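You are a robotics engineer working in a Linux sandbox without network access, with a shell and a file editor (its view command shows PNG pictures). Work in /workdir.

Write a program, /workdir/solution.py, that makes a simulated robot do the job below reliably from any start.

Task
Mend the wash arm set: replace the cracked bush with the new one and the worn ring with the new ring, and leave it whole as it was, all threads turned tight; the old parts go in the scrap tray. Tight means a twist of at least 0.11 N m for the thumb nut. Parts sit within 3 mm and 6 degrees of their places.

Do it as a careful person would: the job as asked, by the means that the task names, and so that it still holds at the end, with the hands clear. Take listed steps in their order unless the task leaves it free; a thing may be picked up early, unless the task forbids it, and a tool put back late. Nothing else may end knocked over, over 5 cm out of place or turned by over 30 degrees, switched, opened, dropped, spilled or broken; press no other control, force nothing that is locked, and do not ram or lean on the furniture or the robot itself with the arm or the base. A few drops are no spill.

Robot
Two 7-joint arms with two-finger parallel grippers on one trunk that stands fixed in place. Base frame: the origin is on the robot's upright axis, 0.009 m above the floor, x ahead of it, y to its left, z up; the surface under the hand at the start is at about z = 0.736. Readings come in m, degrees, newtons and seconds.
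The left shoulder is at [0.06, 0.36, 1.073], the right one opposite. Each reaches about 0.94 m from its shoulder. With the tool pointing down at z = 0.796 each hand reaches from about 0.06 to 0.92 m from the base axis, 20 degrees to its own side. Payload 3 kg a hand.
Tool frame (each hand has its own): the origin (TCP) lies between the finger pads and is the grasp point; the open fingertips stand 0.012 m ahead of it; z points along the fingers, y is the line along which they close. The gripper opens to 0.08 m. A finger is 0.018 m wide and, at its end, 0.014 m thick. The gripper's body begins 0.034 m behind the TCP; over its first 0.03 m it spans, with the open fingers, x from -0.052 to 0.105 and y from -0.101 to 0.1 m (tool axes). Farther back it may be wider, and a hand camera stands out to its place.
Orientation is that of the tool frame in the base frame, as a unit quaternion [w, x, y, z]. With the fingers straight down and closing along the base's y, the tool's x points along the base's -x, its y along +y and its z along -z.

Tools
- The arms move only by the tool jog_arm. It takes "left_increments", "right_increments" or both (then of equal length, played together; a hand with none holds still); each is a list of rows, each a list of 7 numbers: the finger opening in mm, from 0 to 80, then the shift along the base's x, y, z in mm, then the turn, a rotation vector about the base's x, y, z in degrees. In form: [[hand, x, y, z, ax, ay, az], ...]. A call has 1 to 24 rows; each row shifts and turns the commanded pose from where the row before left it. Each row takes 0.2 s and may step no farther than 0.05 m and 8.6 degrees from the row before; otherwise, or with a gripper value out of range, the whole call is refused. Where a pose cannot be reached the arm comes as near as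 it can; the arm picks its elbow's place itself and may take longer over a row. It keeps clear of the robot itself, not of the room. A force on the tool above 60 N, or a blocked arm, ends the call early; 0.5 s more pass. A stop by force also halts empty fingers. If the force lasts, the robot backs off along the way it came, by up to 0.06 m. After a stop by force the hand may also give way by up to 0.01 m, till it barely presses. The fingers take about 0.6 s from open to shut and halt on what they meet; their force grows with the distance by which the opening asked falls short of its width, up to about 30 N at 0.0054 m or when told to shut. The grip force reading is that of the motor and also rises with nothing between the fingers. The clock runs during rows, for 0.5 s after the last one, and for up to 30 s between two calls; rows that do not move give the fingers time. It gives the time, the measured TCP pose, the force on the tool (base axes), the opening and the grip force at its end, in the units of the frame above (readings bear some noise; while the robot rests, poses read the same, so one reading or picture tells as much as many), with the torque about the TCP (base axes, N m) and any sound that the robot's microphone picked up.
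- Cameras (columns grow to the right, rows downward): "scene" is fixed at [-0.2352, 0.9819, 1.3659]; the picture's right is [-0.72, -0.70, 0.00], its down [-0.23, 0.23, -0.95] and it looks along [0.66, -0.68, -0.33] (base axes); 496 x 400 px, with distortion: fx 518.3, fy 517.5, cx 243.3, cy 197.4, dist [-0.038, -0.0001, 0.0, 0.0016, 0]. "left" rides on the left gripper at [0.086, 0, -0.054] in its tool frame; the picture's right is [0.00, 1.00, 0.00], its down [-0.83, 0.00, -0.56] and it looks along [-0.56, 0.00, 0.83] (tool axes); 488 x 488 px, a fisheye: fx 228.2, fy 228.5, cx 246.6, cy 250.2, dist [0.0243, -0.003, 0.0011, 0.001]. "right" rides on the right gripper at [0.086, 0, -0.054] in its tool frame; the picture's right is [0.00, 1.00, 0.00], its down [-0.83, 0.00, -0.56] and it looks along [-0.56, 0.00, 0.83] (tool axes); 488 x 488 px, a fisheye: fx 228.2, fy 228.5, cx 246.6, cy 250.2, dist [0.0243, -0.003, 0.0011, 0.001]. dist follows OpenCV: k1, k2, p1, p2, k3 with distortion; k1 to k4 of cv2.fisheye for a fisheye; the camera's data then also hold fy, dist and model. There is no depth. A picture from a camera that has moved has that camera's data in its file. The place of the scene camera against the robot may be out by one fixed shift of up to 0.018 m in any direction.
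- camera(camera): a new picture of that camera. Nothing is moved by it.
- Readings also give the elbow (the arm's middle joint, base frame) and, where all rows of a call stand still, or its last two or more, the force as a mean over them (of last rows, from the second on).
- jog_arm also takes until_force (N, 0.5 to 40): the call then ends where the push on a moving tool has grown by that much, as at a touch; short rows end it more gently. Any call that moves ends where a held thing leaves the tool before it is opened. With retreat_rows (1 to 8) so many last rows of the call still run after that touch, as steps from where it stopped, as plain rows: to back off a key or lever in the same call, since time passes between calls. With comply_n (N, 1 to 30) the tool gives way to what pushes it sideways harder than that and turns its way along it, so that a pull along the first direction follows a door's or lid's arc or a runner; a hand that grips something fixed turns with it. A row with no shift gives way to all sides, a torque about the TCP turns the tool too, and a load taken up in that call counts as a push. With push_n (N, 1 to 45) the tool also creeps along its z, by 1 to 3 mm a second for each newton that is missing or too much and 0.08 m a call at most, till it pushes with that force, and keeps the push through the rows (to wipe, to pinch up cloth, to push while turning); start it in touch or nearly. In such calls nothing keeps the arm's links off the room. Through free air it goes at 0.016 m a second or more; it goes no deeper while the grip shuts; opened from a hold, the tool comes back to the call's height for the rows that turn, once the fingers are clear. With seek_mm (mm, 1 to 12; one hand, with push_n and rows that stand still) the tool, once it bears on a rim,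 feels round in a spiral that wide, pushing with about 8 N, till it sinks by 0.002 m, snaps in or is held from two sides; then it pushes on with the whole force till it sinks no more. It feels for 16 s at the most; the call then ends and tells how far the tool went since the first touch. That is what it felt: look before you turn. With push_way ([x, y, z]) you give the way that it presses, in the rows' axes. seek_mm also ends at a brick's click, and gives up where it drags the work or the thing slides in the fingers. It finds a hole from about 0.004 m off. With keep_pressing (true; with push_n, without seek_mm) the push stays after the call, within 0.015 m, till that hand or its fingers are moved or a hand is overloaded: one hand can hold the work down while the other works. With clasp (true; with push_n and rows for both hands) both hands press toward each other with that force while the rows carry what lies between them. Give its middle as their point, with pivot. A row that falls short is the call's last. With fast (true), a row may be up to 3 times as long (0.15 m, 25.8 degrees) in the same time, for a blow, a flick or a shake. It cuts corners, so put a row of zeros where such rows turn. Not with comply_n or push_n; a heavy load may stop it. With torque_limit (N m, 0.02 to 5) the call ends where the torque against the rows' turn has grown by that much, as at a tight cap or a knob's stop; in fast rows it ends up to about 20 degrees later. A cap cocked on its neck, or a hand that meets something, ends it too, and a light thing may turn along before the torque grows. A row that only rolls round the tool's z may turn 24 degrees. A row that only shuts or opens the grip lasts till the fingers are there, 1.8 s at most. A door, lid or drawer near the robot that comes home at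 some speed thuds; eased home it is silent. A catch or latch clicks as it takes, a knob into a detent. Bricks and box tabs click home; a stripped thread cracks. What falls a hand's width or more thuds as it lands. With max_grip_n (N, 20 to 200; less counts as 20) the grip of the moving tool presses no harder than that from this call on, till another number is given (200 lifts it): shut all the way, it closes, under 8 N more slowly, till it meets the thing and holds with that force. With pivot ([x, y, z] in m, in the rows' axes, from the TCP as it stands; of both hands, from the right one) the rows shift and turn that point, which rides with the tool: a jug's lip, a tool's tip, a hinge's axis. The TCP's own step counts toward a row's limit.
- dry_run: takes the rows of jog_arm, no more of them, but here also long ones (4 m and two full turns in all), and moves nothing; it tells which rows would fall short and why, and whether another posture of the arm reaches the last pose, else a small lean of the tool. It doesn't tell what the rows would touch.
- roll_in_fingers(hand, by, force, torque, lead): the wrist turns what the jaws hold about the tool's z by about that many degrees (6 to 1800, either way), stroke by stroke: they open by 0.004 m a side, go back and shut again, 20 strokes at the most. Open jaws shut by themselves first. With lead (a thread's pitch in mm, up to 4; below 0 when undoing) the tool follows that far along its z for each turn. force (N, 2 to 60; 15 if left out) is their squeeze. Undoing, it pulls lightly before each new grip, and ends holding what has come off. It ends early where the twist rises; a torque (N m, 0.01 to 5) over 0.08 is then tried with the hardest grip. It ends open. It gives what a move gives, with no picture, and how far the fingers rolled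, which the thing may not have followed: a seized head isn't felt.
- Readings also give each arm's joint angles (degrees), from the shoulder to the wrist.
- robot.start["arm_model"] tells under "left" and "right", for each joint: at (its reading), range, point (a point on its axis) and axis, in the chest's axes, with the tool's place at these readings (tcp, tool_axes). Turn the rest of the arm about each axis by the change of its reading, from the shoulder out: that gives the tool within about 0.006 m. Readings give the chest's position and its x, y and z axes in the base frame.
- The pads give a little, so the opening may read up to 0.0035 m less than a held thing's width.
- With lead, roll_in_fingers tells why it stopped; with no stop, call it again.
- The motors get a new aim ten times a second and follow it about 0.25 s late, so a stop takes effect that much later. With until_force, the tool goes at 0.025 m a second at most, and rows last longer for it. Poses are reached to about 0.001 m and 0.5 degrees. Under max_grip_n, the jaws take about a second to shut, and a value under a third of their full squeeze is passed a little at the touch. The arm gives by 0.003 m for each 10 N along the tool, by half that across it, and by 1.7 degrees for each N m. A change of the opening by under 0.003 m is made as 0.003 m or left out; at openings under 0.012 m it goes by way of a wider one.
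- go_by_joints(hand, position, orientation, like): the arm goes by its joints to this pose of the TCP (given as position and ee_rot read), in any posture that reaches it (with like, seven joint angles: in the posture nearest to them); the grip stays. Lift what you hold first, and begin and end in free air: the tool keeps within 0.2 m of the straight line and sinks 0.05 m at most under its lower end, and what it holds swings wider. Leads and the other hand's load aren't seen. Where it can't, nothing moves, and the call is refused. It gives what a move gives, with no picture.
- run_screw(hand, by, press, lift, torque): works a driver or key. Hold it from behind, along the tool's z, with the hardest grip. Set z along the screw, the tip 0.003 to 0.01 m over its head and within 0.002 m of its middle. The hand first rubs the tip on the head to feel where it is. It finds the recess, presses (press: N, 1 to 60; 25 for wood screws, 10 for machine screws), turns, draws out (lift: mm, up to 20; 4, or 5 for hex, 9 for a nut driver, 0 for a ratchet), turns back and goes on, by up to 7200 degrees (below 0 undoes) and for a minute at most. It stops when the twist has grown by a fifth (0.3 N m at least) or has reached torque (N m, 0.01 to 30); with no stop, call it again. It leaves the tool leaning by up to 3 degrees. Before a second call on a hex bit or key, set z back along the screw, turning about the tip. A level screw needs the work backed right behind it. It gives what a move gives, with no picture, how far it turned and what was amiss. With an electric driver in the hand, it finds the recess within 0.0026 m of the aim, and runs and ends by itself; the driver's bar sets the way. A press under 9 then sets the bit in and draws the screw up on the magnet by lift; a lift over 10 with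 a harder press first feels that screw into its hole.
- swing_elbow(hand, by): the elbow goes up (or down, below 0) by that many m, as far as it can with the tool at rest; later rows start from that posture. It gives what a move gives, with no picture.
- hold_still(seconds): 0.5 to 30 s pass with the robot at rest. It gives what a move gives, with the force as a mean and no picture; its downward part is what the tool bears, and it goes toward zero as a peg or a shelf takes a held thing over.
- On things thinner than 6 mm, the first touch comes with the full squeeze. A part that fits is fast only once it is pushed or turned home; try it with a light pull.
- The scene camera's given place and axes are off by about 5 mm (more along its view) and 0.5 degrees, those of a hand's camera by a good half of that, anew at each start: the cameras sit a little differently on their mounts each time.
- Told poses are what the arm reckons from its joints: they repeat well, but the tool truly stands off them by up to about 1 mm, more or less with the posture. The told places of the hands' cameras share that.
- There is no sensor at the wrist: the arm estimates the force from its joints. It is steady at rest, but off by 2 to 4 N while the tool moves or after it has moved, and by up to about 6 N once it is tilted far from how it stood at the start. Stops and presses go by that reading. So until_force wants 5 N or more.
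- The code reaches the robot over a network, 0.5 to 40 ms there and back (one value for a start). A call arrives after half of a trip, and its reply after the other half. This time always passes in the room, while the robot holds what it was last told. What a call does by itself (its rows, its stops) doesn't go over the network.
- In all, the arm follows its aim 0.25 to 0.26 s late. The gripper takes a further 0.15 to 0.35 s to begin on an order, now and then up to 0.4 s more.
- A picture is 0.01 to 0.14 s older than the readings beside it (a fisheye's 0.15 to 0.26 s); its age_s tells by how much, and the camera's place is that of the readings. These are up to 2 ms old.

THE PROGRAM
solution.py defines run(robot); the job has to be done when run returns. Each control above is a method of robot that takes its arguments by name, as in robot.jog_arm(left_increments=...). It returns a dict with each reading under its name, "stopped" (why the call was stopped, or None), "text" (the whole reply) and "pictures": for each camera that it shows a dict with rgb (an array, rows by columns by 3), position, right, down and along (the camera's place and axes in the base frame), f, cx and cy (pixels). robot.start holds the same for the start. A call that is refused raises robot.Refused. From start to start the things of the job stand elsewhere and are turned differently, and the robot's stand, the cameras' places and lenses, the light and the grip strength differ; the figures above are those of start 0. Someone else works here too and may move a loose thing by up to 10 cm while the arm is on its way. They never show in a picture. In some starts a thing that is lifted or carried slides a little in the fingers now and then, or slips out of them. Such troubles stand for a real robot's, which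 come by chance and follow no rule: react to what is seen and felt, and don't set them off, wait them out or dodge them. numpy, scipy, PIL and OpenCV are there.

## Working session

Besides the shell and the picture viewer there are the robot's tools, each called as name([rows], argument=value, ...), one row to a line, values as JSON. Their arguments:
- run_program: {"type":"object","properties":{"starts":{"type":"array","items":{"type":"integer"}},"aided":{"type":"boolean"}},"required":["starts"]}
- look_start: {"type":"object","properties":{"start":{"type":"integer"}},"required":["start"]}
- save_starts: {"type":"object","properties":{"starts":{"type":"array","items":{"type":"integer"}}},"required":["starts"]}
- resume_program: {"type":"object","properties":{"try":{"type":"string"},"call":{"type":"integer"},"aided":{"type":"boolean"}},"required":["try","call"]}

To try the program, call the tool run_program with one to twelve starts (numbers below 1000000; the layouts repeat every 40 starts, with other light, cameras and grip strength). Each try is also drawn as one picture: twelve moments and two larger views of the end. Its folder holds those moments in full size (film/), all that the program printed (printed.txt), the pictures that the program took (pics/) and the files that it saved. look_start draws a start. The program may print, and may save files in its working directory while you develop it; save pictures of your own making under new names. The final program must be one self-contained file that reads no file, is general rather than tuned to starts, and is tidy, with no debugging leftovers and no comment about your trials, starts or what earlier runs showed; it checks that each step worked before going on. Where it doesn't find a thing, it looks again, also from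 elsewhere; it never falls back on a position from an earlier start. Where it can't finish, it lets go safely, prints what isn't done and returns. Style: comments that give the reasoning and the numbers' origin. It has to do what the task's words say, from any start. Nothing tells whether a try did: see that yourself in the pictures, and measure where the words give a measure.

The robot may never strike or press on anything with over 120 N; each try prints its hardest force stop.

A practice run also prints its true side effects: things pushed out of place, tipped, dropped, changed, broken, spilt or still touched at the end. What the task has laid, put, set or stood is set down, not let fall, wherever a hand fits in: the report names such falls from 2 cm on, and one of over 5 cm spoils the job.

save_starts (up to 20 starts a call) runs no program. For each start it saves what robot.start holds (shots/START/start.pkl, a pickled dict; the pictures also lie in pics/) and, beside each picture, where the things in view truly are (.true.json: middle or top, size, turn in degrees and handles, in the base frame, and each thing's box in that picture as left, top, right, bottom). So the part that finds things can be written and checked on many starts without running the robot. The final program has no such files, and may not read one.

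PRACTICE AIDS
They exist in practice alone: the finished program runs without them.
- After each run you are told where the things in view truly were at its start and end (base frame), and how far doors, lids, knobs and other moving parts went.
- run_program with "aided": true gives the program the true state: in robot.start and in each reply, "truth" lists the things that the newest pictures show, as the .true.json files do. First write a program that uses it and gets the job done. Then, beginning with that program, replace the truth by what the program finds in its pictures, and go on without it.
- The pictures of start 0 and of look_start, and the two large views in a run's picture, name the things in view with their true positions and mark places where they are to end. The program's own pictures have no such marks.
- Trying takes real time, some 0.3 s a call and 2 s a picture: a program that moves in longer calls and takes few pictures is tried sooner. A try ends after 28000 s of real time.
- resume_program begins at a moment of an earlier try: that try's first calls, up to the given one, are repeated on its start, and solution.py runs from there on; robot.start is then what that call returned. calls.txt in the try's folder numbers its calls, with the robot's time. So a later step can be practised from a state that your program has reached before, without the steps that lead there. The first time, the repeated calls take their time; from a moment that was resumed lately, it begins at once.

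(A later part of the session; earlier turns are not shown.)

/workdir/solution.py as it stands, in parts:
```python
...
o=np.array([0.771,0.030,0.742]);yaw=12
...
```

```bash
cd /workdir; cut -c1-170 runs/008_start0/printed.txt | head -5; wc -l runs/00[678]_start0/calls.txt; sed -n '10,16p;46,70p' runs/008_start0/calls.txt | tr '\n' ';'; echo; echo; sed -n '10,16p;46,70p' runs/006_start0/calls.txt | tr '\n' ';'; ls runs/008_start0/film
```

```text
at blade t 292.9 p [-0.1 69.5 69.1] rot [-77.8   0.4  -0.3] F [-1.5, 0.5, 0.3] op 0.0599 0.0 J [ 12  55  13  74 -13  53 -51]  {'stops so far': '2, the hardest at 68 N'}
fwd touch t 295.4 p [-0.3 39.9 69.5] rot [-78.2   0.    0.4] F [-0.5, 0.2, -0.2] op 0.0599 0.1 J [ 14  58  13  68 -14  55 -50]  {'stops so far': '2, the hardest at 68 N'}
grip t 299.1 p [ 0.1 68.5 68.7] rot [-77.7  -0.1  -0.1] F [0.9, -0.6, 0.4] op 0.0 22.7 J [ 11  55  13  74 -13  52 -51]  {'stops so far': '2, the hardest at 68 N'}
     [('grey wash arm', [0.518, -0.086, 0.806], -77.0, 0)]
lift t 303.3 p [ -0.3  69.1 160.5] rot [-78.1  -0.1  -0.1] F [0.6, -2.0, -0.5] op 0.0 23.3 J [ 10  47  14  75 -12  60 -52]  {'stops so far': '2, the hardest at 68 N'}
  64 runs/006_start0/calls.txt
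 111 runs/007_start0/calls.txt
 143 runs/008_start0/calls.txt
 318 total
10 173.7 s roll_in_fingers;11 173.8 s camera;12 227.2 s roll_in_fingers;13 228.1 s jog_arm;14 228.1 s camera;15 228.1 s camera;16 229.4 s jog_arm;46 257.3 s jog_arm;47 259.4 s jog_arm;48 260.7 s jog_arm;49 262.2 s jog_arm;50 264.1 s jog_arm;51 265.4 s jog_arm;52 265.4 s camera;53 266.5 s jog_arm;54 268.4 s jog_arm;55 268.4 s camera;56 269.4 s jog_arm;57 269.4 s camera;58 272.3 s jog_arm;59 273.0 s jog_arm;60 274.3 s jog_arm;61 274.3 s camera;62 277.9 s jog_arm;63 279.0 s jog_arm;64 282.0 s jog_arm;65 283.4 s jog_arm;66 284.3 s jog_arm;67 287.2 s jog_arm;68 288.1 s jog_arm;69 290.2 s jog_arm;70 290.2 s camera;

10 173.7 s roll_in_fingers;11 173.8 s camera;12 227.2 s roll_in_fingers;13 228.1 s jog_arm;14 228.1 s camera;15 228.1 s camera;16 229.4 s jog_arm;46 257.3 s jog_arm;47 259.4 s jog_arm;48 260.7 s jog_arm;49 262.2 s jog_arm;50 263.9 s jog_arm;51 265.0 s jog_arm;52 265.1 s camera;53 266.2 s jog_arm;54 268.1 s jog_arm;55 268.1 s camera;56 269.0 s jog_arm;57 269.0 s camera;58 271.8 s jog_arm;59 272.5 s jog_arm;60 274.3 s jog_arm;61 274.3 s camera;62 277.2 s jog_arm;63 277.2 s camera;64 277.2 s camera;00_262s.png
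01_278s.png
02_278s.png
03_293s.png
04_309s.png
05_328s.png
06_328s.png
07_347s.png
08_354s.png
09_374s.png
10_374s.png
11_379s.png
```

View /workdir/runs/008_start0/film.png

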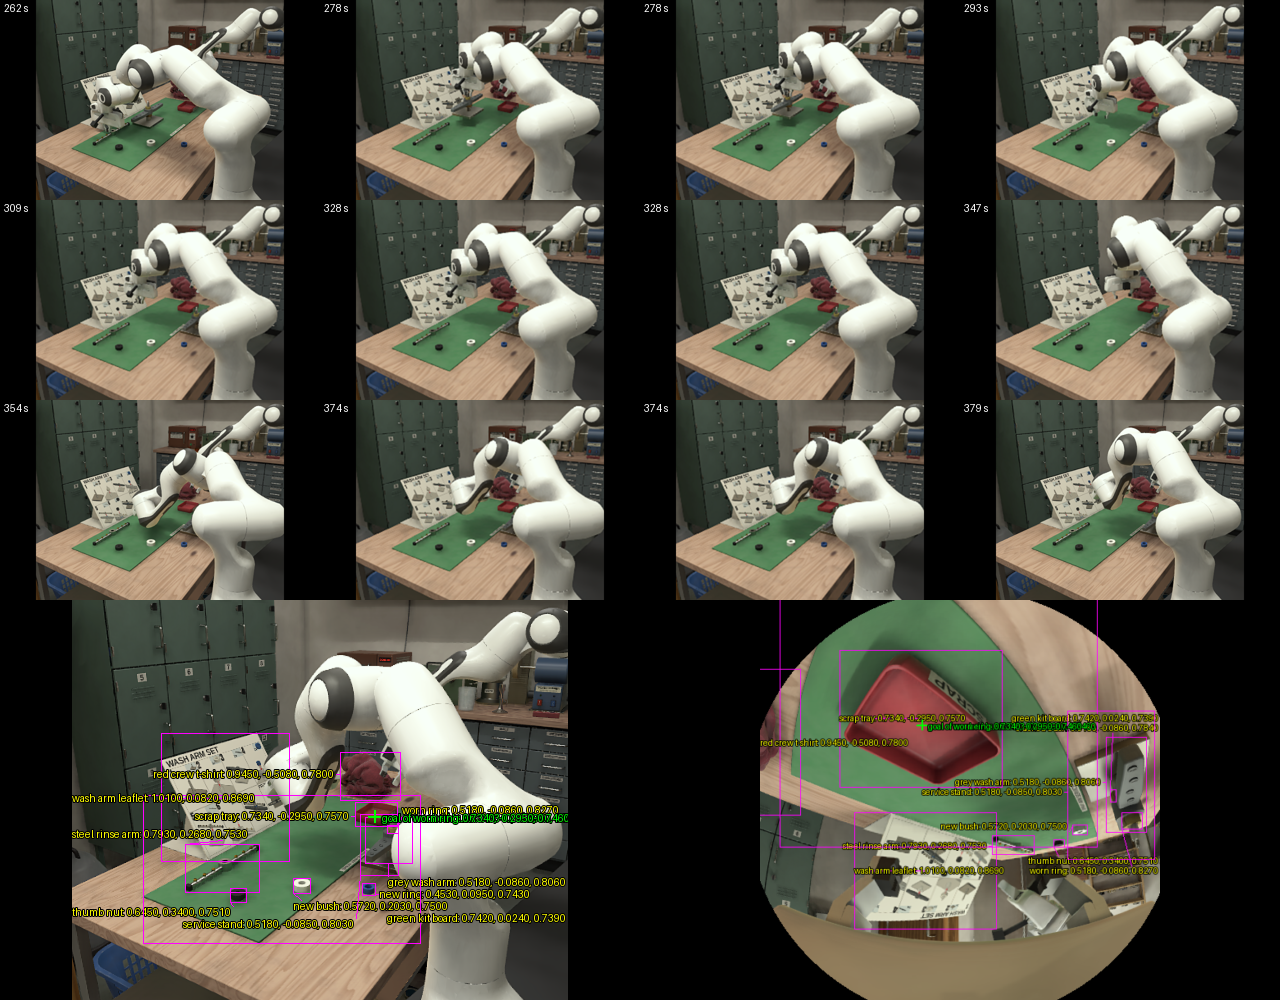

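```bash
cd /workdir; cat > dev/base3.py <<'E'
import numpy as np, pickle, time
from scipy.spatial.transform import Rotation as Rot
np.set_printoptions(suppress=True,linewidth=200)
def quat_R(q): return Rot.from_quat([q[1],q[2],q[3],q[0]])
DOWN=Rot.from_matrix(np.diag([-1.,1,-1]))
def down(yaw,lean=0):
    return Rot.from_euler('z',yaw,degrees=True)*Rot.from_euler('y',lean,degrees=True)*DOWN
class G: o=np.zeros(3);B=np.eye(3);T={};n=0
def P(a,b,c): return G.o+G.B@np.array([a,b,c])/1000
def loc(p): return np.round(1000*G.B.T@(np.array(p)-G.o),1)
def things(r):
    T={t['name']:t for t in r['truth'] if 'centre' in t};G.T.update(T);return T
class Arm:
    def __init__(s,robot,side):
        s.robot=robot;s.side=side;s.take(robot.start);s.grip=80;s.cp=s.p.copy();s.cR=s.R;s.n=1;s.yaw=0;s.lean=0
        s.sg=1 if side=='left' else -1;s.S=np.array([.06,.36*s.sg,1.073])
    def take(s,r):
        s.r=r;k=s.side
        s.p=np.array(r[k+'_position']);s.R=quat_R(r[k+'_ee_rot']);s.F=np.array(r[k+'_contact_force']);s.M=np.array(r[k+'_moment']);s.opening=r[k+'_opening']
        return r
    def sync(s): s.cp=s.p.copy();s.cR=s.R;s.n=1
    def say(s,tag=''):
        r=s.r;k=s.side
        print(tag,k[0],'t',r['time'],'p',loc(s.p),'rot',np.round((s.R*DOWN.inv()).as_euler('ZYX',degrees=True),1),'F',r[k+'_contact_force'],'op',r[k+'_opening'],r[k+'_grip_force'],'J',np.round(r[k+'_joint angles']).astype(int),(r['stopped'] or '')[:110],{a:b for a,b in r.items() if not a.startswith(('left_','right_','chest','stop')) and 'joints allow' not in a and a not in('text','pictures','truth','time','stopped','arm_model')} or '')
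    def jog(s,rows,free=True,**kw):
        r=s.take(s.robot.jog_arm(**{s.side+'_increments':[[float(v) for v in r] for r in rows]},**kw))
        p0=s.cp.copy()
        for w in rows: s.cp=s.cp+np.array(w[1:4])/1000;s.cR=Rot.from_rotvec(w[4:],degrees=True)*s.cR
        e=s.p-s.cp;w=(s.R*s.cR.inv()).as_rotvec()
        d=s.cp-p0
        if r['stopped'] and np.linalg.norm(w)<0.02 and np.linalg.norm(d)>0.001:
            d/=np.linalg.norm(d);s.cp+=d*(e@d);s.n=2
            if np.linalg.norm(s.p-s.cp)>0.003:s.sync()
        elif np.linalg.norm(e)>0.003 or np.linalg.norm(w)>0.03: s.sync()
        elif free:
            s.n=min(s.n+1,6);s.cp+=e/s.n;s.cR=Rot.from_rotvec(w/s.n)*s.cR
        if r['stopped'] or any('reach' in k or 'sound' in k or 'heard' in k for k in r): s.say('  !')
        return r
    def go(s,p=None,yaw=None,lean=None,grip=None,step=0.035,turn=8,still=0,**kw):
        p=s.cp.copy() if p is None else np.array(p,float); yaw=s.yaw if yaw is None else yaw; lean=s.lean if lean is None else lean
        if grip is not None: s.grip=grip
        d=p-s.cp
        n=max(1,int(np.ceil(np.linalg.norm(d)/step)),int(np.ceil(np.hypot(yaw-s.yaw,lean-s.lean)/turn)))
        err=(s.cR*down(s.yaw,s.lean).inv()).as_rotvec();n+=int(np.degrees(np.linalg.norm(err))/0.5>n)*(1+int(np.degrees(np.linalg.norm(err))/6))
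        rows=[];R0=s.cR
        for i in range(1,n+1):
            R1=Rot.from_rotvec(err*(1-i/n))*down(s.yaw+(yaw-s.yaw)*i/n,s.lean+(lean-s.lean)*i/n)
            rows.append([s.grip,*(d*1000/n),*(R1*R0.inv()).as_rotvec(degrees=True)]);R0=R1
        rows+=[[s.grip,0,0,0,0,0,0]]*still
        s.yaw=yaw;s.lean=lean
        for i in range(0,len(rows),24):
            r=s.jog(rows[i:i+24],**kw)
            if r['stopped']: break
        return r
    def jaws(s,g): s.grip=g;return s.jog([[g,0,0,0,0,0,0]],free=False)
    def pic(s,name,*show,cam=None):
        r=s.robot.camera(camera=cam or s.side);T=things(r)
        r['p']=s.p;r['R']=s.R.as_matrix();r['opening']=s.opening;r['side']=s.side;r['all']=dict(G.T);G.n+=1
        pickle.dump(r,open(f'{G.n:03d}_{name}.pkl','wb'))
        for n in show:
            if n in T: print('    ',name,n,loc(T[n]['centre']),'in hand',np.round(1000*s.R.inv().apply(T[n]['centre']-s.p),1),T[n]['yaw'],T[n]['tilt'])
            else: print('    ',name,n,'unseen')
        return T
    def dist(s,p): return np.linalg.norm((p-s.S)[:2])
    def az(s,p): d=p-s.S;return np.degrees(np.arctan2(d[1],d[0]))
def frame(robot):
    T=things(robot.start);G.yaw=T['grey wash arm']['yaw']+90
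    G.o=np.array(T['cracked bush']['centre'])-[0,0,.048];G.B=Rot.from_euler('z',G.yaw,degrees=True).as_matrix()
Z=np.array([0,0,.001])
E
cat > dev/e6.py <<'E'
N,RA,WR,WA,CB,NB,NR,ST='thumb nut','steel rinse arm','worn ring','grey wash arm','cracked bush','new bush','new ring','service stand'
def at(n): return np.array(G.T[n]['centre'])
def flat(p,h): return np.array([p[0],p[1],G.o[2]+h/1000])
def run(robot):
    frame(robot)
    L=Arm(robot,'left');Rr=Arm(robot,'right');H=L;Y=G.yaw-90
    Rr.go([.45,-.42,1.05])
    def put(p,h,tag,n,op=60):
        H.go(flat(H.cp,165));H.go(flat(p,165));H.go(flat(p,h+12));H.go(flat(p,h-10),until_force=6);H.jaws(op);H.go(flat(p,70));H.pic(tag,n)
    H.go(P(-40,0,190),G.yaw);H.pic('nutA',N);H.go(P(-10,20,175),Y,grip=56);H.pic('nutB');H.go(P(0,0,165));H.pic('nutC');H.go(P(0,0,136.5),step=.012);H.say('at nut')
    for i in range(5):
        H.jaws(0);
        try: H.jog([[0,0,0,.08,0,0,22.5]]*6,free=False)
        except robot.Refused as e: print(e);H.jog([[0,0,0,0,0,0,22.5]]*6,free=False)
        H.say('stroke');print(H.M);H.jaws(50);H.jog([[50,0,0,0,0,0,-22.5]]*6);H.pic('st',N,RA)
    for i in range(8):
        r=H.take(robot.roll_in_fingers(hand='left',by=-360,lead=-1.25,force=30));H.sync();H.say('roll');H.pic('roll',N,ST)
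        if r['stopped']:break
        H.go(flat(G.o,loc(H.p)[2]))
    H.go(P(0,0,165),step=.01);H.pic('nutheld',N);put(P(-60,340,0),16,'nutpark',N)
    H.go(flat(H.cp,165));H.go(P(0,0,165));H.pic('rinse',RA);H.go(P(0,0,113));H.jaws(0);H.go(P(0,0,155),until_force=15);H.pic('rinseheld',RA)
    put(P(80,250,0),14,'rinsepark',RA)
    H.go(flat(H.cp,165));H.go(P(0,0,160));H.pic('ring');H.go(P(0,0,110));H.go(P(0,0,101),until_force=6);H.jaws(0);H.go(P(0,0,160),until_force=15);H.pic('ringheld',WR)
    put(P(-280,-120,0),11,'ringpark',WR)
    s=69
    H.go(flat(H.cp,165));H.go(P(0,s,160));H.pic('wash');H.go(P(0,s,100));H.pic('wash');H.go(P(0,s,69),until_force=6);H.say('at blade');H.pic('wash',WA)
    H.go(P(0,50,69),until_force=5,step=.003);H.say('fwd touch');H.go(P(0,s,69));H.pic('wash',ST)
    H.jaws(0);H.say('grip');H.pic('washgrip',WA)
    H.go(P(0,s,160),until_force=15);H.say('lift');H.pic('washheld',WA,ST)
    for d,e in ((0,0),(1.5,0),(0,1.5),(0,-1.5)):
        H.go(P(d,s+e,150));H.go(P(d,s+e,95),until_force=8);H.say(f'ins {d} {e}');H.pic('washin',WA);H.go(P(d,s+e,150),until_force=12);H.say('out');H.pic('washheld',WA,ST)
    put(P(-130,-30,0),13,'washpark',WA,70)
    H.go(P(-130,-30,180));yl=H.az(G.o)-195;H.go(yaw=yl+30);H.go(yaw=yl,lean=47);H.say('lean')
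    u=np.array([np.cos(np.radians(yl)),np.sin(np.radians(yl)),0])/1000
    H.go(flat(G.o,160)+u*4);H.pic('bush',CB,ST);c=at(CB)
    Q=lambda b,h,d=0:flat(c,h)+u*b+[0,d/1000,0]
    H.go(Q(4,160));H.go(Q(4,100));H.pic('bush');H.go(Q(4,55),until_force=6);H.say('at bush');H.pic('bush')
    H.go(Q(-8,55),until_force=5,step=.002);H.say('fwd touch');H.go(Q(4,55));H.pic('bush',CB,ST);c=at(CB);H.go(Q(4,55))
    H.jaws(0);H.say('grip')
    H.go(Q(4,160),until_force=12);H.say('lift');H.pic('bushheld',CB,ST)
    put(P(-280,-40,0),10,'bushpark',CB,70);H.say()
    b=at(NB);H.go(flat(b,70)+3*u);H.pic('newbush',NB);b=at(NB);H.go(b+25*Z+3*u);H.go(b+3*u,until_force=6);H.say('touch');H.go(H.cp+1.5*Z);H.jaws(0);H.go(flat(H.cp,160));H.pic('newbushheld',NB)
    H.go(Q(3,160))
    for d in (3.5,2,0):
        H.go(Q(3,155,d));H.pic('bushover',NB);H.go(Q(3,115,d),until_force=8);H.say(f'ins {d}');H.pic('bushin',NB,ST)
        if d:H.go(Q(3,155,d))
    H.go(Q(3,45),until_force=8);H.jaws(64);H.pic('bushset',NB);H.go(Q(10,170));H.go(P(-100,0,170));H.go(yaw=yl+30,lean=0);H.go(yaw=Y)
    w=at(WA)+G.B@[0,s/1000,0];H.go(flat(w,60));H.pic('washlie',WA);w=at(WA)+G.B@[0,s/1000,0];H.go(flat(w,40));H.go(flat(w,14),until_force=6);H.jaws(0);H.go(flat(w,160));H.go(P(-50,s,160));H.pic('washheld',WA,ST)
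    c=at(ST);d=H.p-at(WA);H.go(flat(c+d,152));H.go(flat(c+d,60),until_force=8);H.jaws(56);H.go(flat(H.cp,160));H.pic('washset',WA,ST)
    for n,h,hs in ((NR,9,95),(RA,3,105),(N,6.5,138)):
        b=at(n);H.go(flat(b,160));H.go(flat(b,60));H.pic('lie',n);b=at(n);H.go(flat(b,40));H.go(b+h*Z,until_force=6);H.jaws(0);H.go(flat(b,165));H.go(P(-30,0,165));H.pic('held',n,ST)
        c=at(ST);d=H.p-at(n);H.go(flat(c+d,156));H.pic('over',n);H.go(flat(c+d,hs),until_force=8);H.pic('in',n)
        if n!=N: H.jaws(56);H.go(flat(H.cp,160));H.pic('set',n,ST)
    for i in range(9):
        r=H.take(robot.roll_in_fingers(hand='left',by=360,lead=1.25,force=30,torque=0.16));H.sync();H.say('roll');H.pic('roll',N,ST,RA)
        if r['stopped']:print(r['text']);break
        H.go(flat(c,loc(H.p)[2]))
    H.jaws(60);H.go(flat(c,165));H.go(P(-60,0,175),G.yaw);H.pic('end',N,RA,NR,WA,NB,ST)
E
cat dev/base3.py dev/e6.py > solution.py
```

```text
(no output)
```

run_program(starts=[28], aided=true)

```text
start 28: the program ran to its end; ended at 628 s after 263 calls; force stops 2, the hardest at 74 N; side effects: sa old bush was dropped, not set down; cracked bush was let fall 13 cm into its place; picture: runs/009_start28/film.png
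truly, at the start (base frame, m): new bush middle [0.531, 0.279, 0.755], turned 121.0 degrees; grey wash arm middle [0.834, 0.148, 0.823], turned -79.0 degrees; new ring middle [0.691, 0.292, 0.76], turned -43.0 degrees; steel rinse arm middle [0.834, 0.148, 0.862], turned -79.0 degrees; thumb nut middle [0.834, 0.148, 0.883], turned -79.0 degrees; cracked bush middle [0.834, 0.148, 0.801], turned -79.0 degrees; worn ring middle [0.834, 0.148, 0.844], turned -79.0 degrees; scrap tray top [0.789, -0.176, 0.757], turned -79.0 degrees; scrap tray middle [0.789, -0.176, 0.768], turned -79.0 degrees
truly, at the end (base frame, m): new bush middle [0.531, 0.279, 0.755], turned 121.0 degrees; grey wash arm middle [0.829, 0.151, 0.807], turned -79.0 degrees; new ring middle [0.829, 0.151, 0.828], turned -43.0 degrees; steel rinse arm middle [0.829, 0.152, 0.846], turned -79.0 degrees; thumb nut middle [0.829, 0.151, 0.883], turned 45.0 degrees; cracked bush middle [0.576, 0.049, 0.755], turned -79.0 degrees; worn ring middle [0.582, -0.02, 0.754], turned -72.0 degrees; scrap tray top [0.789, -0.176, 0.757], turned -79.0 degrees; service stand middle [0.829, 0.151, 0.82], turned -79.0 degrees; green kit board middle [0.804, 0.143, 0.75], turned -79.0 degrees; wash arm leaflet middle [1.074, 0.194, 0.88], turned -79.0 degrees; scrap tray middle [0.789, -0.176, 0.768], turned -79.0 degrees
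humb nut [ -5.3   4.1 131. ] in hand [ 1.1 -0.4  8.2] 44.0 0
     roll service stand [-5.3  4.1 67. ] in hand [ 1.2  0.5 72.2] -79.0 0
     roll steel rinse arm [-4.1  4.9 93. ] in hand [ 2.   1.3 46.2] -79.0 0
roll l t 608.5 p [ -4.8   3.3 137.8] rot [-79.3   0.   -0.5] F [-0.1, -0.1, 0.2] op 0.0543 0.1 J [ 12  64   8  45  -7  72 -62]  {'head pan, tilt': [1.1, 44.3], 'fingers rolled': 360.0, 'strokes': 4}
     roll thumb nut [ -5.3   4.1 130. ] in hand [ 0.8 -0.5  7.8] 45.0 0
     roll service stand [-5.3  4.1 67. ] in hand [ 0.8  0.  70.8] -79.0 0
     roll steel rinse arm [-4.1  4.9 93. ] in hand [ 1.6  1.  44.8] -79.0 0
roll l t 622.8 p [ -4.6   4.5 137.8] rot [-89.4  -0.    0.2] F [-1.5, -0.9, -0.8] op 0.0545 0.0 J [ 11  63   9  47  -9  71 -71] the twist at the wrist rose to the torque asked for {'head pan, tilt': [1.1, 44.3], 'fingers rolled': 2.0, 'strokes': 2}
     roll thumb nut [ -4.3   3.9 130. ] in hand [-0.5  0.4  7.8] 45.0 0
     roll service stand [-4.3  3.9 67. ] in hand [-0.5  0.2 70.8] -79.0 0
     roll steel rinse arm [-4.1  4.9 93. ] in hand [ 0.5  0.3 44.8] -79.0 0
time: 622.8
left_position: [0.8286, 0.1515, 0.8908]
left_ee_rot: [0.001, 0.703, 0.711, 0.001]
left_contact_force: [-1.5, -0.9, -0.8]
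left_mean force: [-1.38, -0.43, -0.16]
left_moment: [0.16, -0.22, -0.29]
left_opening: 0.0545
left_grip_force: 0.0
left_joint angles: [10.8, 62.9, 9.4, 46.6, -8.9, 71.0, -71.4]
left_elbow: [0.3701, 0.2872, 1.145]
right_position: [0.4504, -0.4196, 1.05]
right_ee_rot: [0.0, 0.0, 1.0, 0.0]
right_contact_force: [-3.9, -0.7, -0.8]
right_mean force: [-3.9, -0.72, -0.96]
right_moment: [0.1, -0.35, -0.02]
right_opening: 0.0799
right_grip_force: 0.0
right_joint angles: [5.1, -26.1, -13.2, 147.9, -6.8, 57.8, -3.1]
right_elbow: [-0.0052, -0.3849, 1.3917]
chest position: [0.0001, 0.0001, 1.0729]
chest axes: [[1.0, 0.0, 0.0], [0.0, 1.0, 0.0], [0.0, 0.0, 1.0]]
head pan, tilt: [1.1, 44.3]
stops so far: 2, the hardest at 74 N
fingers rolled: 2.0
strokes: 2
stopped: the twist at the wrist rose to the torque asked for
     end thumb nut [ -4.3   3.9 130. ] in hand [-56.    4.1  45.4] 45.0 0
     end steel rinse arm [-4.1  4.9 93. ] in hand [-56.3   5.3  82.4] -79.0 0
     end new ring [-4.3  3.9 75. ] in hand [-56.2   4.5 100.4] -43.0 0
     end grey wash arm [-4.3  3.9 54. ] in hand [-56.2   4.6 121.4] -79.0 0
     end new bush [-272.4  186.4    2. ] in hand [211.3 188.  173.1] 121.0 0
     end service stand [-4.3  3.9 67. ] in hand [-56.2   4.5 108.4] -79.0 0
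```

```bash
cd /workdir; sed "s/{'head pan, tilt': \[1.1, 44.3\]}//; s/'head pan, tilt': \[1.1, 44.3\], //; s/stopped in row \([0-9]*\) (left hand): the force on the tool changed.*/TOUCH \1/; s/service stand/ST/; s/grey wash arm/WA/; s/steel rinse arm/RA/; s/  */ /g" runs/009_start28/printed.txt | cut -c1-230 | head -135 | grep -v "^ roll RA\|^ st RA"
```

```text
 nutA thumb nut [ 0. 0. 130.] in hand [-40.5 0.2 60.2] -79.0 0
at nut l t 10.3 p [ 0.1 0.7 136.2] rot [-78.7 -0.2 -0.1] F [-1.1, 0.7, -0.4] op 0.0559 0.1 J [ 8 68 18 39 -17 75 -59] 
stroke l t 13.9 p [ -1.3 -2. 136.6] rot [55.9 0.2 -0.1] F [-6.1, -3.1, -1.2] op 0.0351 48.7 J [15 66 1 40 -1 73 72] 
[-0.17 -0.12 -0.24]
 st thumb nut [ 0. 0. 131.] in hand [-0.8 -0. 6.1] 55.0 0
stroke l t 20.7 p [ -0.7 -1.9 137.2] rot [56.5 0.3 -0.2] F [-9.2, -1.8, 0.1] op 0.0343 48.8 J [16 66 -1 40 1 74 72] 
[-0.07 -0.4 -0.07]
 st thumb nut [ 0. 0. 131.] in hand [-0.6 -0.2 6.5] -169.0 0
stroke l t 27.8 p [ -0.9 -1.9 138.2] rot [56.2 0.2 -0. ] F [-4.3, -3.6, -0.3] op 0.0351 49.0 J [16 67 -2 39 2 74 71] 
[ 0.05 -0.18 0.03]
 st thumb nut [ 0. 0. 132.] in hand [-0.7 -0.6 6.1] -33.0 0
stroke l t 34.4 p [ -0.6 -1.5 138.5] rot [56.3 0.3 -0.3] F [-5.3, -2.9, -0.7] op 0.0343 49.2 J [16 66 -3 40 3 74 71] 
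[ 0.03 -0.07 0.08]
 st thumb nut [ 0. 0. 132.] in hand [-0.4 -0.6 6.6] 102.0 0
stroke l t 41.6 p [ -0.7 -1.8 138.8] rot [56. 0.3 -0.4] F [-10.9, 0.2, 0.4] op 0.0351 49.2 J [17 66 -4 40 4 74 70] 
[-0.38 -0.38 -0.22]
 st thumb nut [ 0. 0. 133.] in hand [-0.5 0.1 6.4] -122.0 0
roll l t 84.2 p [ 0.3 -0.7 140.2] rot [-78.2 0.3 -0.4] F [-0.4, 0.9, -2.0] op 0.0524 0.0 J [ 12 69 10 35 -10 77 -60] {'fingers rolled': -360.0, 'strokes': 4}
 roll thumb nut [ 0.2 1. 134. ] in hand [ 1.6 -0. 6.2] -123.0 0
 roll ST [ 0.2 1. 67. ] in hand [ 1.3 0.4 73.2] -79.0 0
roll l t 123.7 p [ 0.6 -0.3 140.8] rot [-78.2 0.6 -0.5] F [-1.0, -0.2, 1.1] op 0.0524 0.0 J [ 12 70 8 33 -8 78 -61] {'fingers rolled': -360.0, 'strokes': 4}
 roll thumb nut [ 0.2 1. 135. ] in hand [ 1.2 -0.3 5.8] -123.0 0
 roll ST [ 0.2 1. 67. ] in hand [ 0.5 0.3 73.8] -79.0 0
roll l t 164.3 p [ 0.5 -0.3 142. ] rot [-78.4 0.3 -0.1] F [0.4, -0.4, 1.1] op 0.0524 0.1 J [ 12 68 9 37 -9 76 -61] {'fingers rolled': -360.0, 'strokes': 4}
 roll thumb nut [ 0.2 1. 136. ] in hand [ 1.2 -0.2 6. ] -123.0 0
 roll ST [ 0.2 1. 67. ] in hand [ 0.8 -0.1 75. ] -79.0 0
roll l t 204.2 p [ -1.7 0.9 142.5] rot [-78.6 0.4 -0.3] F [-1.0, 0.2, 0.5] op 0.0524 0.0 J [ 11 66 10 40 -10 75 -60] {'fingers rolled': -360.0, 'strokes': 4}
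 roll thumb nut [ -1.6 2.3 138. ] in hand [1.4 0.1 4.5] -123.0 0
 roll ST [-1.6 2.3 67. ] in hand [ 0.9 0.5 75.5] -79.0 0
roll l t 214.4 p [ -1.2 1.8 148.1] rot [91.1 0.1 -0.2] F [-1.8, -0.1, -1.8] op 0.0343 28.5 J [ 20 64 -11 42 10 74 103] it has come off its thread and is still held {'fingers rolled': -170.0, 'strokes': 2}
 roll thumb nut [ -1.8 1.4 143. ] in hand [0.5 0.5 5.1] 47.0 0
 roll ST [-1.6 2.3 67. ] in hand [-0.6 0.8 81.1] -79.0 0
 nutheld thumb nut [ -1.6 2.3 138. ] in hand [-0.1 -0.8 26.5] 41.0 0
 ! l t 227.8 p [-60.5 340.8 12.5] rot [-79.1 0. -0.2] F [0.0, -0.6, 0.0] op 0.0505 0.0 J [-17 45 7 100 -9 36 -83] TOUCH 1
 nutpark thumb nut [ -1.6 2.3 138. ] in hand [-337.9 60. -68.7] 41.0 0
 rinse RA [ -1.6 2.3 109. ] in hand [ 2.2 -1.3 56. ] -79.0 0
 ! l t 237.4 p [ -0.6 0.5 121.5] rot [-79.1 -0.1 -0.1] F [0.0, -0.3, -2.7] op 0.0359 49.5 J [ 10 67 12 41 -11 72 -61] TOUCH 2
 rinseheld RA [ -0.4 3.1 118. ] in hand [2.6 0.2 3.5] -79.0 0
 ! l t 242.1 p [ 77.3 250.1 38.1] rot [-79.3 -0.2 -0. ] F [-1.9, -0.3, -2.8] op 0.0359 48.8 J [ -5 82 7 27 -7 72 -82] {'left hand out of reach, approached as far as the arm can': 'row 4 (row 4: the arm is stretched; short by 0.012
 ! l t 243.1 p [ 76.2 250.5 27.5] rot [-79.1 -0.2 -0. ] F [-0.5, 0.1, -2.6] op 0.0359 48.7 J [ -4 81 2 30 -2 70 -82] {'left hand out of reach, approached as far as the arm can': 'row 1 (row 1: the arm is stretched; short by 0.023 
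 rinsepark RA [ 75.5 252.2 11. ] in hand [ 2.1 -4.4 58.4] -79.0 0
 ringheld worn ring [ 0.8 3.9 151. ] in hand [3.7 0.2 9.3] -72.0 0
 ! l t 260.5 p [-279.8 -120.1 10.9] rot [-78.8 0.1 -0.1] F [-1.4, 0.6, 0.7] op 0.0286 49.0 J [ 32 44 5 102 -6 34 -39] TOUCH 1
 ringpark worn ring [-279.4 -116.8 1. ] in hand [ 2.9 0.7 68.9] -72.0 0
at blade l t 268.9 p [ 0.1 69.3 69. ] rot [-79. -0.1 0.1] F [-0.5, -0.8, 1.3] op 0.0597 0.0 J [ 9 60 3 61 -3 58 -67] 
 wash WA [-0.6 2.2 70. ] in hand [-67.1 -0.8 -0.9] -78.0 0
 ! l t 270.5 p [ 0.1 61.4 69.3] rot [-79. -0.2 0.1] F [-0.7, 2.1, 0.2] op 0.0597 0.1 J [ 10 61 3 60 -3 59 -67] TOUCH 5
fwd touch l t 270.5 p [ 0.1 61.4 69.3] rot [-79. -0.2 0.1] F [-0.7, 2.1, 0.2] op 0.0597 0.1 J [ 10 61 3 60 -3 59 -67] TOUCH 5
 wash ST [-0.6 2.2 67. ] in hand [-66.4 -0.6 1.5] -79.0 0
grip l t 272.8 p [-0.2 68.7 68.2] rot [-79. -0. 0.2] F [0.4, -0.5, -2.5] op 0.0375 49.0 J [ 9 60 3 61 -3 58 -67] 
 washgrip WA [-0.6 2.2 70. ] in hand [-66.5 -0.4 -1.8] -79.0 0
lift l t 277.0 p [ 0.4 68.9 159.9] rot [-79. 0.1 0.1] F [-0.5, -0.5, -1.9] op 0.0375 48.8 J [ 9 53 3 61 -3 66 -67] 
 washheld WA [ -0.6 2.2 161. ] in hand [-66.7 -1. -1.2] -79.0 0
 washheld ST [-0.6 2.2 67. ] in hand [-66.9 -1.1 92.8] -79.0 0
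ins 0 0 l t 280.5 p [ 0.1 69.5 95. ] rot [-79. 0.1 0.1] F [-0.7, -1.4, -1.7] op 0.0375 48.8 J [ 9 58 3 62 -3 61 -67] 
 washin WA [-0.6 2.2 97. ] in hand [-67.3 -0.7 -2.1] -79.0 0
out l t 283.2 p [ -0.4 69.1 150.7] rot [-79. 0.1 0.1] F [0.8, 0.5, -2.1] op 0.0375 49.1 J [ 9 53 4 62 -3 65 -67] 
 washheld WA [ -0.6 2.2 152. ] in hand [-67. -0.2 -1.4] -79.0 0
 washheld ST [-0.6 2.2 67. ] in hand [-67.1 -0.4 83.6] -79.0 0
ins 1.5 0 l t 286.6 p [ 0.9 68.9 94.3] rot [-79.4 0.1 0.1] F [-4.3, 0.7, 0.6] op 0.0375 49.3 J [ 9 58 4 61 -4 61 -67] 
 washin WA [ 0.4 2. 96. ] in hand [-66.9 0. -1.8] -80.0 0
out l t 289.4 p [ 1.4 69.5 149.7] rot [-79. 0.1 0.1] F [-1.5, -1.1, -3.3] op 0.0375 49.3 J [ 8 54 4 61 -4 66 -67] 
 washheld WA [ 1.6 2.8 151. ] in hand [-66.8 0.1 -1.4] -79.0 0
 washheld ST [-0.6 2.2 67. ] in hand [-67.5 -2.2 82.6] -79.0 0
ins 0 1.5 l t 292.8 p [-0.2 70.2 94.8] rot [-79. 0.1 0.1] F [-0.6, -0.3, 0.6] op 0.0375 48.8 J [ 8 58 4 62 -4 60 -67] 
 washin WA [-0.4 3.1 96. ] in hand [-67.1 -0.2 -1.3] -79.0 0
out l t 295.6 p [ 0.4 70.5 149.9] rot [-79. -0.2 -0.1] F [0.0, 0.1, -2.3] op 0.0375 49.1 J [ 8 53 4 61 -4 65 -67] 
 washheld WA [ -0.2 4.1 152. ] in hand [-66.4 -0.6 -1.8] -79.0 0
 washheld ST [-0.6 2.2 67. ] in hand [-68. -0.9 83.2] -79.0 0
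 ! l t 298.1 p [ 0.3 68. 129.3] rot [-79.1 -0.4 0. ] F [-0.8, 1.2, 0.1] op 0.0375 48.4 J [ 8 55 4 62 -4 63 -67] TOUCH 2
ins 0 -1.5 l t 298.1 p [ 0.3 68. 129.3] rot [-79.1 -0.4 0. ] F [-0.8, 1.2, 0.1] op 0.0375 48.4 J [ 8 55 4 62 -4 63 -67] TOUCH 2
 washin WA [ -0.8 1.2 131. ] in hand [-66.8 -0.9 -1.2] -80.0 0
out l t 299.5 p [ -0.6 67.3 149.3] rot [-79. -0.2 -0. ] F [-1.4, 0.2, -2.1] op 0.0375 48.7 J [ 8 54 4 61 -4 65 -67] 
 washheld WA [ -1. 0.2 151. ] in hand [-67.2 -0.5 -1.5] -79.0 0
 washheld ST [-0.6 2.2 67. ] in hand [-65. -0.1 82.5] -79.0 0
 ! l t 304.3 p [-129.6 -30.7 21.4] rot [-79. -1.1 -0. ] F [-0.5, -0.3, 1.4] op 0.0378 48.8 J [ 17 51 7 87 -6 42 -54] TOUCH 1
 washpark WA [-129.9 -97. 29. ] in hand [-66.5 0.6 40.3] -80.0 6
lean l t 313.5 p [-130.5 -31.5 180.2] rot [149.7 47. -0.1] F [-0.5, 0.4, -0.5] op 0.0697 0.0 J [ 18 32 -5 114 -49 -18 -142] 
 bush cracked bush [-1.6 2.3 48. ] in hand [-80.8 -0.4 77.5] -79.0 0
 bush ST [-0.6 2.2 67. ] in hand [-66.4 -0.9 65.2] -79.0 0
at bush l t 319.7 p [-5. 5.1 55.8] rot [149.6 46.9 -0. ] F [0.3, -0.4, 0.8] op 0.0697 0.1 J [ -8 64 21 82 -59 -8 -155] 
 ! l t 322.0 p [ 4.1 -3.1 54.6] rot [149.6 46.9 -0. ] F [-2.8, -0.7, 1.2] op 0.0697 0.1 J [ -9 67 24 78 -59 -5 -158] TOUCH 7
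fwd touch l t 322.0 p [ 4.1 -3.1 54.6] rot [149.6 46.9 -0. ] F [-2.8, -0.7, 1.2] op 0.0697 0.1 J [ -9 67 24 78 -59 -5 -158] TOUCH 7
 bush cracked bush [-1.6 2.3 48. ] in hand [-2.3 0.1 7.6] -79.0 0
 bush ST [-0.6 2.2 67. ] in hand [12.2 -0.4 -4.7] -79.0 0
grip l t 325.3 p [-4.5 5. 55.1] rot [149.6 46.9 -0. ] F [0.9, -1.1, 0.1] op 0.0402 49.6 J [ -9 64 21 81 -59 -8 -155] 
lift l t 330.0 p [ -4.5 5. 159.9] rot [149.6 46.9 -0. ] F [-0.4, 0.2, -1.7] op 0.0402 49.0 J [ -18 54 34 90 -58 1 -160] 
 bushheld cracked bush [ -0.4 3.1 153. ] in hand [-2.1 -1.4 7.9] -79.0 0
 bushheld ST [-0.6 2.2 67. ] in hand [-64.6 -0.5 67. ] -79.0 0
 ! l t 334.1 p [-279.4 -40.6 142. ] rot [149.8 46.8 0.3] F [0.6, -0.6, 1.6] op 0.0402 48.6 J [ 33 25 -2 141 0 -33 -178] {'left hand out of reach, approached as far as the arm can': 'row 1 (row 1: joint 6 at its end (1 is at the sh
 ! l t 334.8 p [-279. -39.9 136.4] rot [149.4 46.5 -0.2] F [1.2, 0.9, -0.4] op 0.0402 48.6 J [ 34 26 -3 141 0 -33 -178] {'left hand out of reach, approached as far as the arm can': 'row 1 (row 1: joint 6 at its end (1 is at the sh
 ! l t 336.1 p [-279.2 -40.8 136.9] rot [149.2 46.6 -0.5] F [-0.1, 1.3, -0.4] op 0.0702 0.0 J [ 34 26 -3 141 0 -33 -179] {'heard': 'thud'}
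 ! l t 336.8 p [-279. -40.8 134.1] rot [149.7 46. 0.1] F [-0.9, -0.3, 0.4] op 0.0702 0.0 J [ 34 26 -3 140 0 -32 -178] {'left hand out of reach, approached as far as the arm can': 'row 1 (row 1: joint 6 at its end (1 is at the shou
 bushpark cracked bush [-272.1 -48. 2. ] in hand [-88.2 0.7 98.8] -79.0 0
 l t 336.8 p [-279. -40.8 134.1] rot [149.7 46. 0.1] F [-0.9, -0.3, 0.4] op 0.0702 0.0 J [ 34 26 -3 140 0 -32 -178] {'left hand out of reach, approached as far as the arm can': 'row 1 (row 1: joint 6 at its end (1 is at the should
 ! l t 337.6 p [-278.2 -35.9 132.8] rot [149.7 46.1 0.1] F [0.7, 0.0, -0.3] op 0.0702 0.1 J [ 33 26 -2 141 -1 -33 -178] {'left hand out of reach, approached as far as the arm can': 'row 1 (row 1: joint 6 at its end (1 is at the sh
 newbush new bush [-272.4 186.4 2. ] in hand [-193.1 -170.7 -12.3] 121.0 0
 ! l t 338.3 p [-277.4 -31.9 130.9] rot [149.6 46. -0. ] F [-0.8, -1.3, 1.2] op 0.0702 0.0 J [ 30 26 0 141 0 -33 -180] {'left hand out of reach, approached as far as the arm can': 'row 1 (row 1: joint 6 at its end (1 is at the sho
 ! l t 339.0 p [-277.2 -27.3 129.7] rot [149.4 45.3 -0.2] F [-0.1, -0.4, -0.5] op 0.0702 0.0 J [ 26 26 4 142 2 -33 -183] {'left hand out of reach, approached as far as the arm can': 'row 1 (row 1: joint 6 at its end (1 is at the s
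touch l t 339.0 p [-277.2 -27.3 129.7] rot [149.4 45.3 -0.2] F [-0.1, -0.4, -0.5] op 0.0702 0.0 J [ 26 26 4 142 2 -33 -183] {'left hand out of reach, approached as far as the arm can': 'row 1 (row 1: joint 6 at its end (1 is at th
 newbushheld new bush [-272.4 186.4 2. ] in hand [-211. -163. 9.1] 121.0 0
 bushover new bush [-272.4 186.4 2. ] in hand [-331.4 43.4 -126.2] 121.0 0
 ! l t 348.1 p [ -3.4 8.5 148. ] rot [149.7 46.5 -0. ] F [0.1, 0.0, 0.4] op 0.0 37.4 J [ -12 51 27 94 -30 -4 -182] TOUCH 1
ins 3.5 l t 348.1 p [ -3.4 8.5 148. ] rot [149.7 46.5 -0. ] F [0.1, 0.0, 0.4] op 0.0 37.4 J [ -12 51 27 94 -30 -4 -182] TOUCH 1
 bushin new bush [-272.4 186.4 2. ] in hand [-325.9 43.8 -131.2] 121.0 0
 bushin ST [-0.6 2.2 67. ] in hand [-54.4 2.9 60.4] -79.0 0
 bushover new bush [-272.4 186.4 2. ] in hand [-331.7 42.4 -127.7] 121.0 0
 ! l t 350.9 p [ -2.5 5.9 148.4] rot [149.6 47.3 -0.2] F [-0.5, -0.8, 0.4] op 0.0 37.9 J [ -11 52 27 93 -30 -4 -181] TOUCH 1
ins 2 l t 350.9 p [ -2.5 5.9 148.4] rot [149.6 47.3 -0.2] F [-0.5, -0.8, 0.4] op 0.0 37.9 J [ -11 52 27 93 -30 -4 -181] TOUCH 1
 bushin new bush [-272.4 186.4 2. ] in hand [-325.9 43. -137.1] 121.0 0
 bushin ST [-0.6 2.2 67. ] in hand [-57.1 1.7 58.1] -79.0 0
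 bushover new bush [-272.4 186.4 2. ] in hand [-332.1 40.6 -129.8] 121.0 0
 ! l t 353.6 p [ -2.9 3.8 148.4] rot [149.9 47.2 0.3] F [-1.4, 0.7, 1.1] op 0.0 37.2 J [ -11 52 27 93 -31 -4 -180] TOUCH 1
ins 0 l t 353.6 p [ -2.9 3.8 148.4] rot [149.9 47.2 0.3] F [-1.4, 0.7, 1.1] op 0.0 37.2 J [ -11 52 27 93 -31 -4 -180] TOUCH 1
 bushin new bush [-272.4 186.4 2. ] in hand [-327. 40.3 -137.3] 121.0 0
 bushin ST [-0.6 2.2 67. ] in hand [-57.8 -0.5 57.4] -79.0 0
 ! l t 354.7 p [ -3.7 3.6 148.4] rot [149.7 47.4 0.1] F [-0.8, -0.1, 0.0] op 0.0 37.6 J [ -11 52 27 93 -31 -5 -180] TOUCH 1
 bushset new bush [-272.4 186.4 2. ] in hand [-326.5 41.1 -135.7] 121.0 0
 washlie WA [-129.9 -97. 29. ] in hand [-69.4 -0. 30.8] -80.0 6
 washheld WA [-52. -0.1 175. ] in hand [-69. -1.6 -14.8] -80.0 6
 washheld ST [-0.6 2.2 67. ] in hand [-67.1 49.2 93.5] -79.0 0
 ! l t 375.3 p [ 0.9 71.8 99.3] rot [-79.1 -0.1 -0.2] F [-0.4, 0.9, 0.3] op 0.037 48.5 J [ 13 58 -5 62 5 61 -71] TOUCH 2
 washset WA [-0.6 2.2 54. ] in hand [-69.2 -1.4 106.9] -79.0 0
 washset ST [-0.6 2.2 67. ] in hand [-69.2 -1.5 93.9] -79.0 0
 lie new ring [-112.9 168.6 7. ] in hand [ 0.3 -0.1 53.3] -43.0 0
 held new ring [-30.6 -0.2 156. ] in hand [-0.1 -0.5 8.6] -43.0 0
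 held ST [-0.6 2.2 67. ] in hand [ 2.2 29.7 97.5] -79.0 0
 over new ring [ -0.6 2.2 147. ] in hand [-0.1 -0.3 9.4] -43.0 0
 ! l t 391.7 p [-0.4 2.1 98.5] rot [-79. 0. -0.2] F [-0.4, 0.6, 2.2] op 0.0289 49.1 J [ 16 69 -2 41 2 70 -64] TOUCH 2
 in new ring [-0.6 2.2 90. ] in hand [ 0. -0.2 8.5] -43.0 1
```

```bash
cd /workdir; sed "s/{'head pan, tilt': \[1.1, 44.3\]}//; s/'head pan, tilt': \[1.1, 44.3\], //; s/stopped in row \([0-9]*\) (left hand): the force on the tool changed.*/TOUCH \1/; s/service stand/ST/; s/grey wash arm/WA/; s/steel rinse arm/RA/; s/  */ /g" runs/009_start28/printed.txt | cut -c1-200 | sed -n '136,180p' | grep -v "^ roll RA\|^ st RA\|ST \["; grep -n "74 N\|above 60\|blocked" runs/009_start28/printed.txt | head -3 | cut -c1-300; ls -l --time-style=full-iso runs/009_start28/*.pkl | awk '{print $7,$9}' | sed 's/runs.009_start28.//; s/\.[0-9]* / /' | tr '\n' ' '
```

```text
 set new ring [-0.6 2.2 75. ] in hand [-0.1 -0.2 84.5] -43.0 0
 lie RA [ 75.5 252.2 11. ] in hand [-0. 0.1 48.2] -79.0 0
 held RA [-29.4 0.6 162. ] in hand [-0. 0.2 3. ] -79.0 0
 over RA [ -1.6 2.3 153. ] in hand [ 0.5 -0.4 2.5] -79.0 0
 ! l t 408.8 p [ -0.3 2. 112.2] rot [-79. -0.4 0.4] F [-0.3, 1.0, -1.4] op 0.0359 48.8 J [ 16 66 -1 44 1 70 -64] TOUCH 2
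 in RA [ -0.6 2.2 110. ] in hand [ 0.2 -0.3 2.2] -79.0 0
 set RA [-0.6 2.2 93. ] in hand [ 0.1 0.2 65.9] -79.0 0
 ! l t 412.6 p [ 0.1 1.5 112.4] rot [-79. 0.2 0. ] F [-1.7, 0.4, 2.3] op 0.0559 0.1 J [ 16 68 -1 41 1 72 -64] stopped in row 3 (left hand): the force on the tool passed its limit at 66 N (the readings
 lie thumb nut [ -0.6 2.2 138. ] in hand [ 0.7 -0.7 -25.6] 43.0 0
 ! l t 413.9 p [ 2.7 -0. 112.7] rot [-79.3 -0.9 1.2] F [-2.9, 0.9, 4.2] op 0.0559 0.1 J [ 15 66 -1 43 1 69 -64] stopped in row 3 (left hand): the force on the tool passed its limit at 74 N (the readin
 held thumb nut [-30.6 -0.2 159. ] in hand [-0.4 0.3 6.5] 44.0 1
 over thumb nut [ -4.3 3.9 149. ] in hand [-0.4 0.1 6.5] 44.0 1
 ! l t 421.6 p [ -3.4 4.4 143.7] rot [-79.1 -0. 0.2] F [-0.5, 0.4, 0.7] op 0.0351 49.2 J [ 15 63 0 46 0 72 -64] TOUCH 1
 in thumb nut [ -3.4 3.7 138. ] in hand [-0.7 0. 5.7] 44.0 0
roll l t 451.4 p [ -4.1 2.6 143.6] rot [-79.8 0.1 -0.2] F [0.6, -0.8, 0.2] op 0.0543 0.1 J [ 13 64 4 44 -4 73 -63] {'fingers rolled': 360.0, 'strokes': 4}
 roll thumb nut [ -4.3 3.9 136. ] in hand [ 1.3 -0.2 7.6] 43.0 0
roll l t 483.1 p [ -4.4 2.8 142.5] rot [-79.4 -0. 0.2] F [-1.5, 0.3, 0.4] op 0.0543 0.1 J [ 12 63 6 45 -6 72 -62] {'fingers rolled': 360.0, 'strokes': 4}
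 roll thumb nut [ -4.3 3.9 135. ] in hand [1.1 0.1 7.5] 43.0 0
roll l t 514.3 p [ -4.8 2.4 141.1] rot [-79.5 0.4 -0.6] F [-0.3, -0.3, 0.1] op 0.0543 0.0 J [ 12 64 7 43 -7 74 -62] {'fingers rolled': 360.0, 'strokes': 4}
 roll thumb nut [ -5.3 4.1 134. ] in hand [ 1.7 -0.4 7.1] 43.0 0
roll l t 545.8 p [ -5.1 3.8 140.2] rot [-79.1 0. -0.9] F [-0.4, 1.0, 0.1] op 0.0543 0.0 J [ 12 64 8 43 -7 74 -62] {'fingers rolled': 360.0, 'strokes': 4}
 roll thumb nut [ -5.3 4.1 133. ] in hand [ 0.3 -0.1 7.2] 44.0 0
roll l t 577.2 p [ -4.8 3. 139.2] rot [-79.8 -0.1 -0.8] F [-0.3, -0.4, 0.6] op 0.0543 0.0 J [ 12 64 8 44 -7 73 -62] {'fingers rolled': 360.0, 'strokes': 4}
 roll thumb nut [ -5.3 4.1 131. ] in hand [ 1.1 -0.4 8.2] 44.0 0
roll l t 608.5 p [ -4.8 3.3 137.8] rot [-79.3 0. -0.5] F [-0.1, -0.1, 0.2] op 0.0543 0.1 J [ 12 64 8 45 -7 72 -62] {'fingers rolled': 360.0, 'strokes': 4}
 roll thumb nut [ -5.3 4.1 130. ] in hand [ 0.8 -0.5 7.8] 45.0 0
roll l t 622.8 p [ -4.6 4.5 137.8] rot [-89.4 -0. 0.2] F [-1.5, -0.9, -0.8] op 0.0545 0.0 J [ 11 63 9 47 -9 71 -71] the twist at the wrist rose to the torque asked for {'fingers rolled': 2.0, 'strokes
 roll thumb nut [ -4.3 3.9 130. ] in hand [-0.5 0.4 7.8] 45.0 0
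148:  ! l t 413.9 p [  2.7  -0.  112.7] rot [-79.3  -0.9   1.2] F [-2.9, 0.9, 4.2] op 0.0559 0.1 J [ 15  66  -1  43   1  69 -64] stopped in row 3 (left hand): the force on the tool passed its limit at 74 N (the readings are from after the  {'head pan, tilt': [1.1, 44.3]}
204:stops so far: 2, the hardest at 74 N
07:35:34 001_nutA.pkl 07:35:37 002_nutB.pkl 07:35:38 003_nutC.pkl 07:35:58 004_st.pkl 07:36:17 005_st.pkl 07:36:35 006_st.pkl 07:36:57 007_st.pkl 07:37:16 008_st.pkl 07:39:08 009_roll.pkl 07:41:04 010_roll.pkl 07:42:51 011_roll.pkl 07:44:44 012_roll.pkl 07:45:18 013_roll.pkl 07:45:26 014_nutheld.pkl 07:45:37 015_nutpark.pkl 07:45:40 016_rinse.pkl 07:45:53 017_rinseheld.pkl 07:46:12 018_rinsepark.pkl 07:46:16 019_ring.pkl 07:46:27 020_ringheld.pkl 07:46:39 021_ringpark.pkl 07:46:42 022_wash.pkl 07:46:44 023_wash.pkl 07:46:45 024_wash.pkl 07:46:50 025_wash.pkl 07:46:54 026_washgrip.pkl 07:47:01 027_washheld.pkl 07:47:07 028_washin.pkl 07:47:11 029_washheld.pkl 07:47:18 030_washin.pkl 07:47:25 031_washheld.pkl 07:47:32 032_washin.pkl 07:47:38 033_washheld.pkl 07:47:43 034_washin.pkl 07:47:46 035_washheld.pkl 07:48:00 036_washpark.pkl 07:48:07 037_bush.pkl 07:48:10 038_bush.pkl 07:48:12 039_bush.pkl 07:48:16 040_bush.pkl 07:48:32 041_bushheld.pkl 07:48:42 042_bushpark.pkl 07:48:43 043_newbush.pkl 07:48:48 044_newbushheld.pkl 07:48:52 045_bushover.pkl 07:48:55 046_bushin.pkl 07:48:57 047_bushover.pkl 07:49:00 048_bushin.pkl 07:49:02 049_bushover.pkl 07:49:05 050_bushin.pkl 07:49:09 051_bushset.pkl 07:49:16 052_washlie.pkl 07:49:26 053_washheld.pkl 07:49:36 054_washset.pkl 07:49:39 055_lie.pkl 07:49:49 056_held.pkl 07:49:51 057_over.pkl 07:49:57 058_in.pkl 07:50:01 059_set.pkl 07:50:05 060_lie.pkl 07:50:21 061_held.pkl 07:50:24 062_over.pkl 07:50:31 063_in.pkl 07:50:35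 064_set.pkl 07:50:37 065_lie.pkl 07:50:49 066_held.pkl 07:50:51 067_over.pkl 07:50:55 068_in.pkl 07:51:45 069_roll.pkl 07:52:40 070_roll.pkl 07:53:35 071_roll.pkl 07:54:29 072_roll.pkl 07:55:24 073_roll.pkl 07:56:17 074_roll.pkl 07:56:42 075_roll.pkl 07:56:47 076_end.pkl 
```

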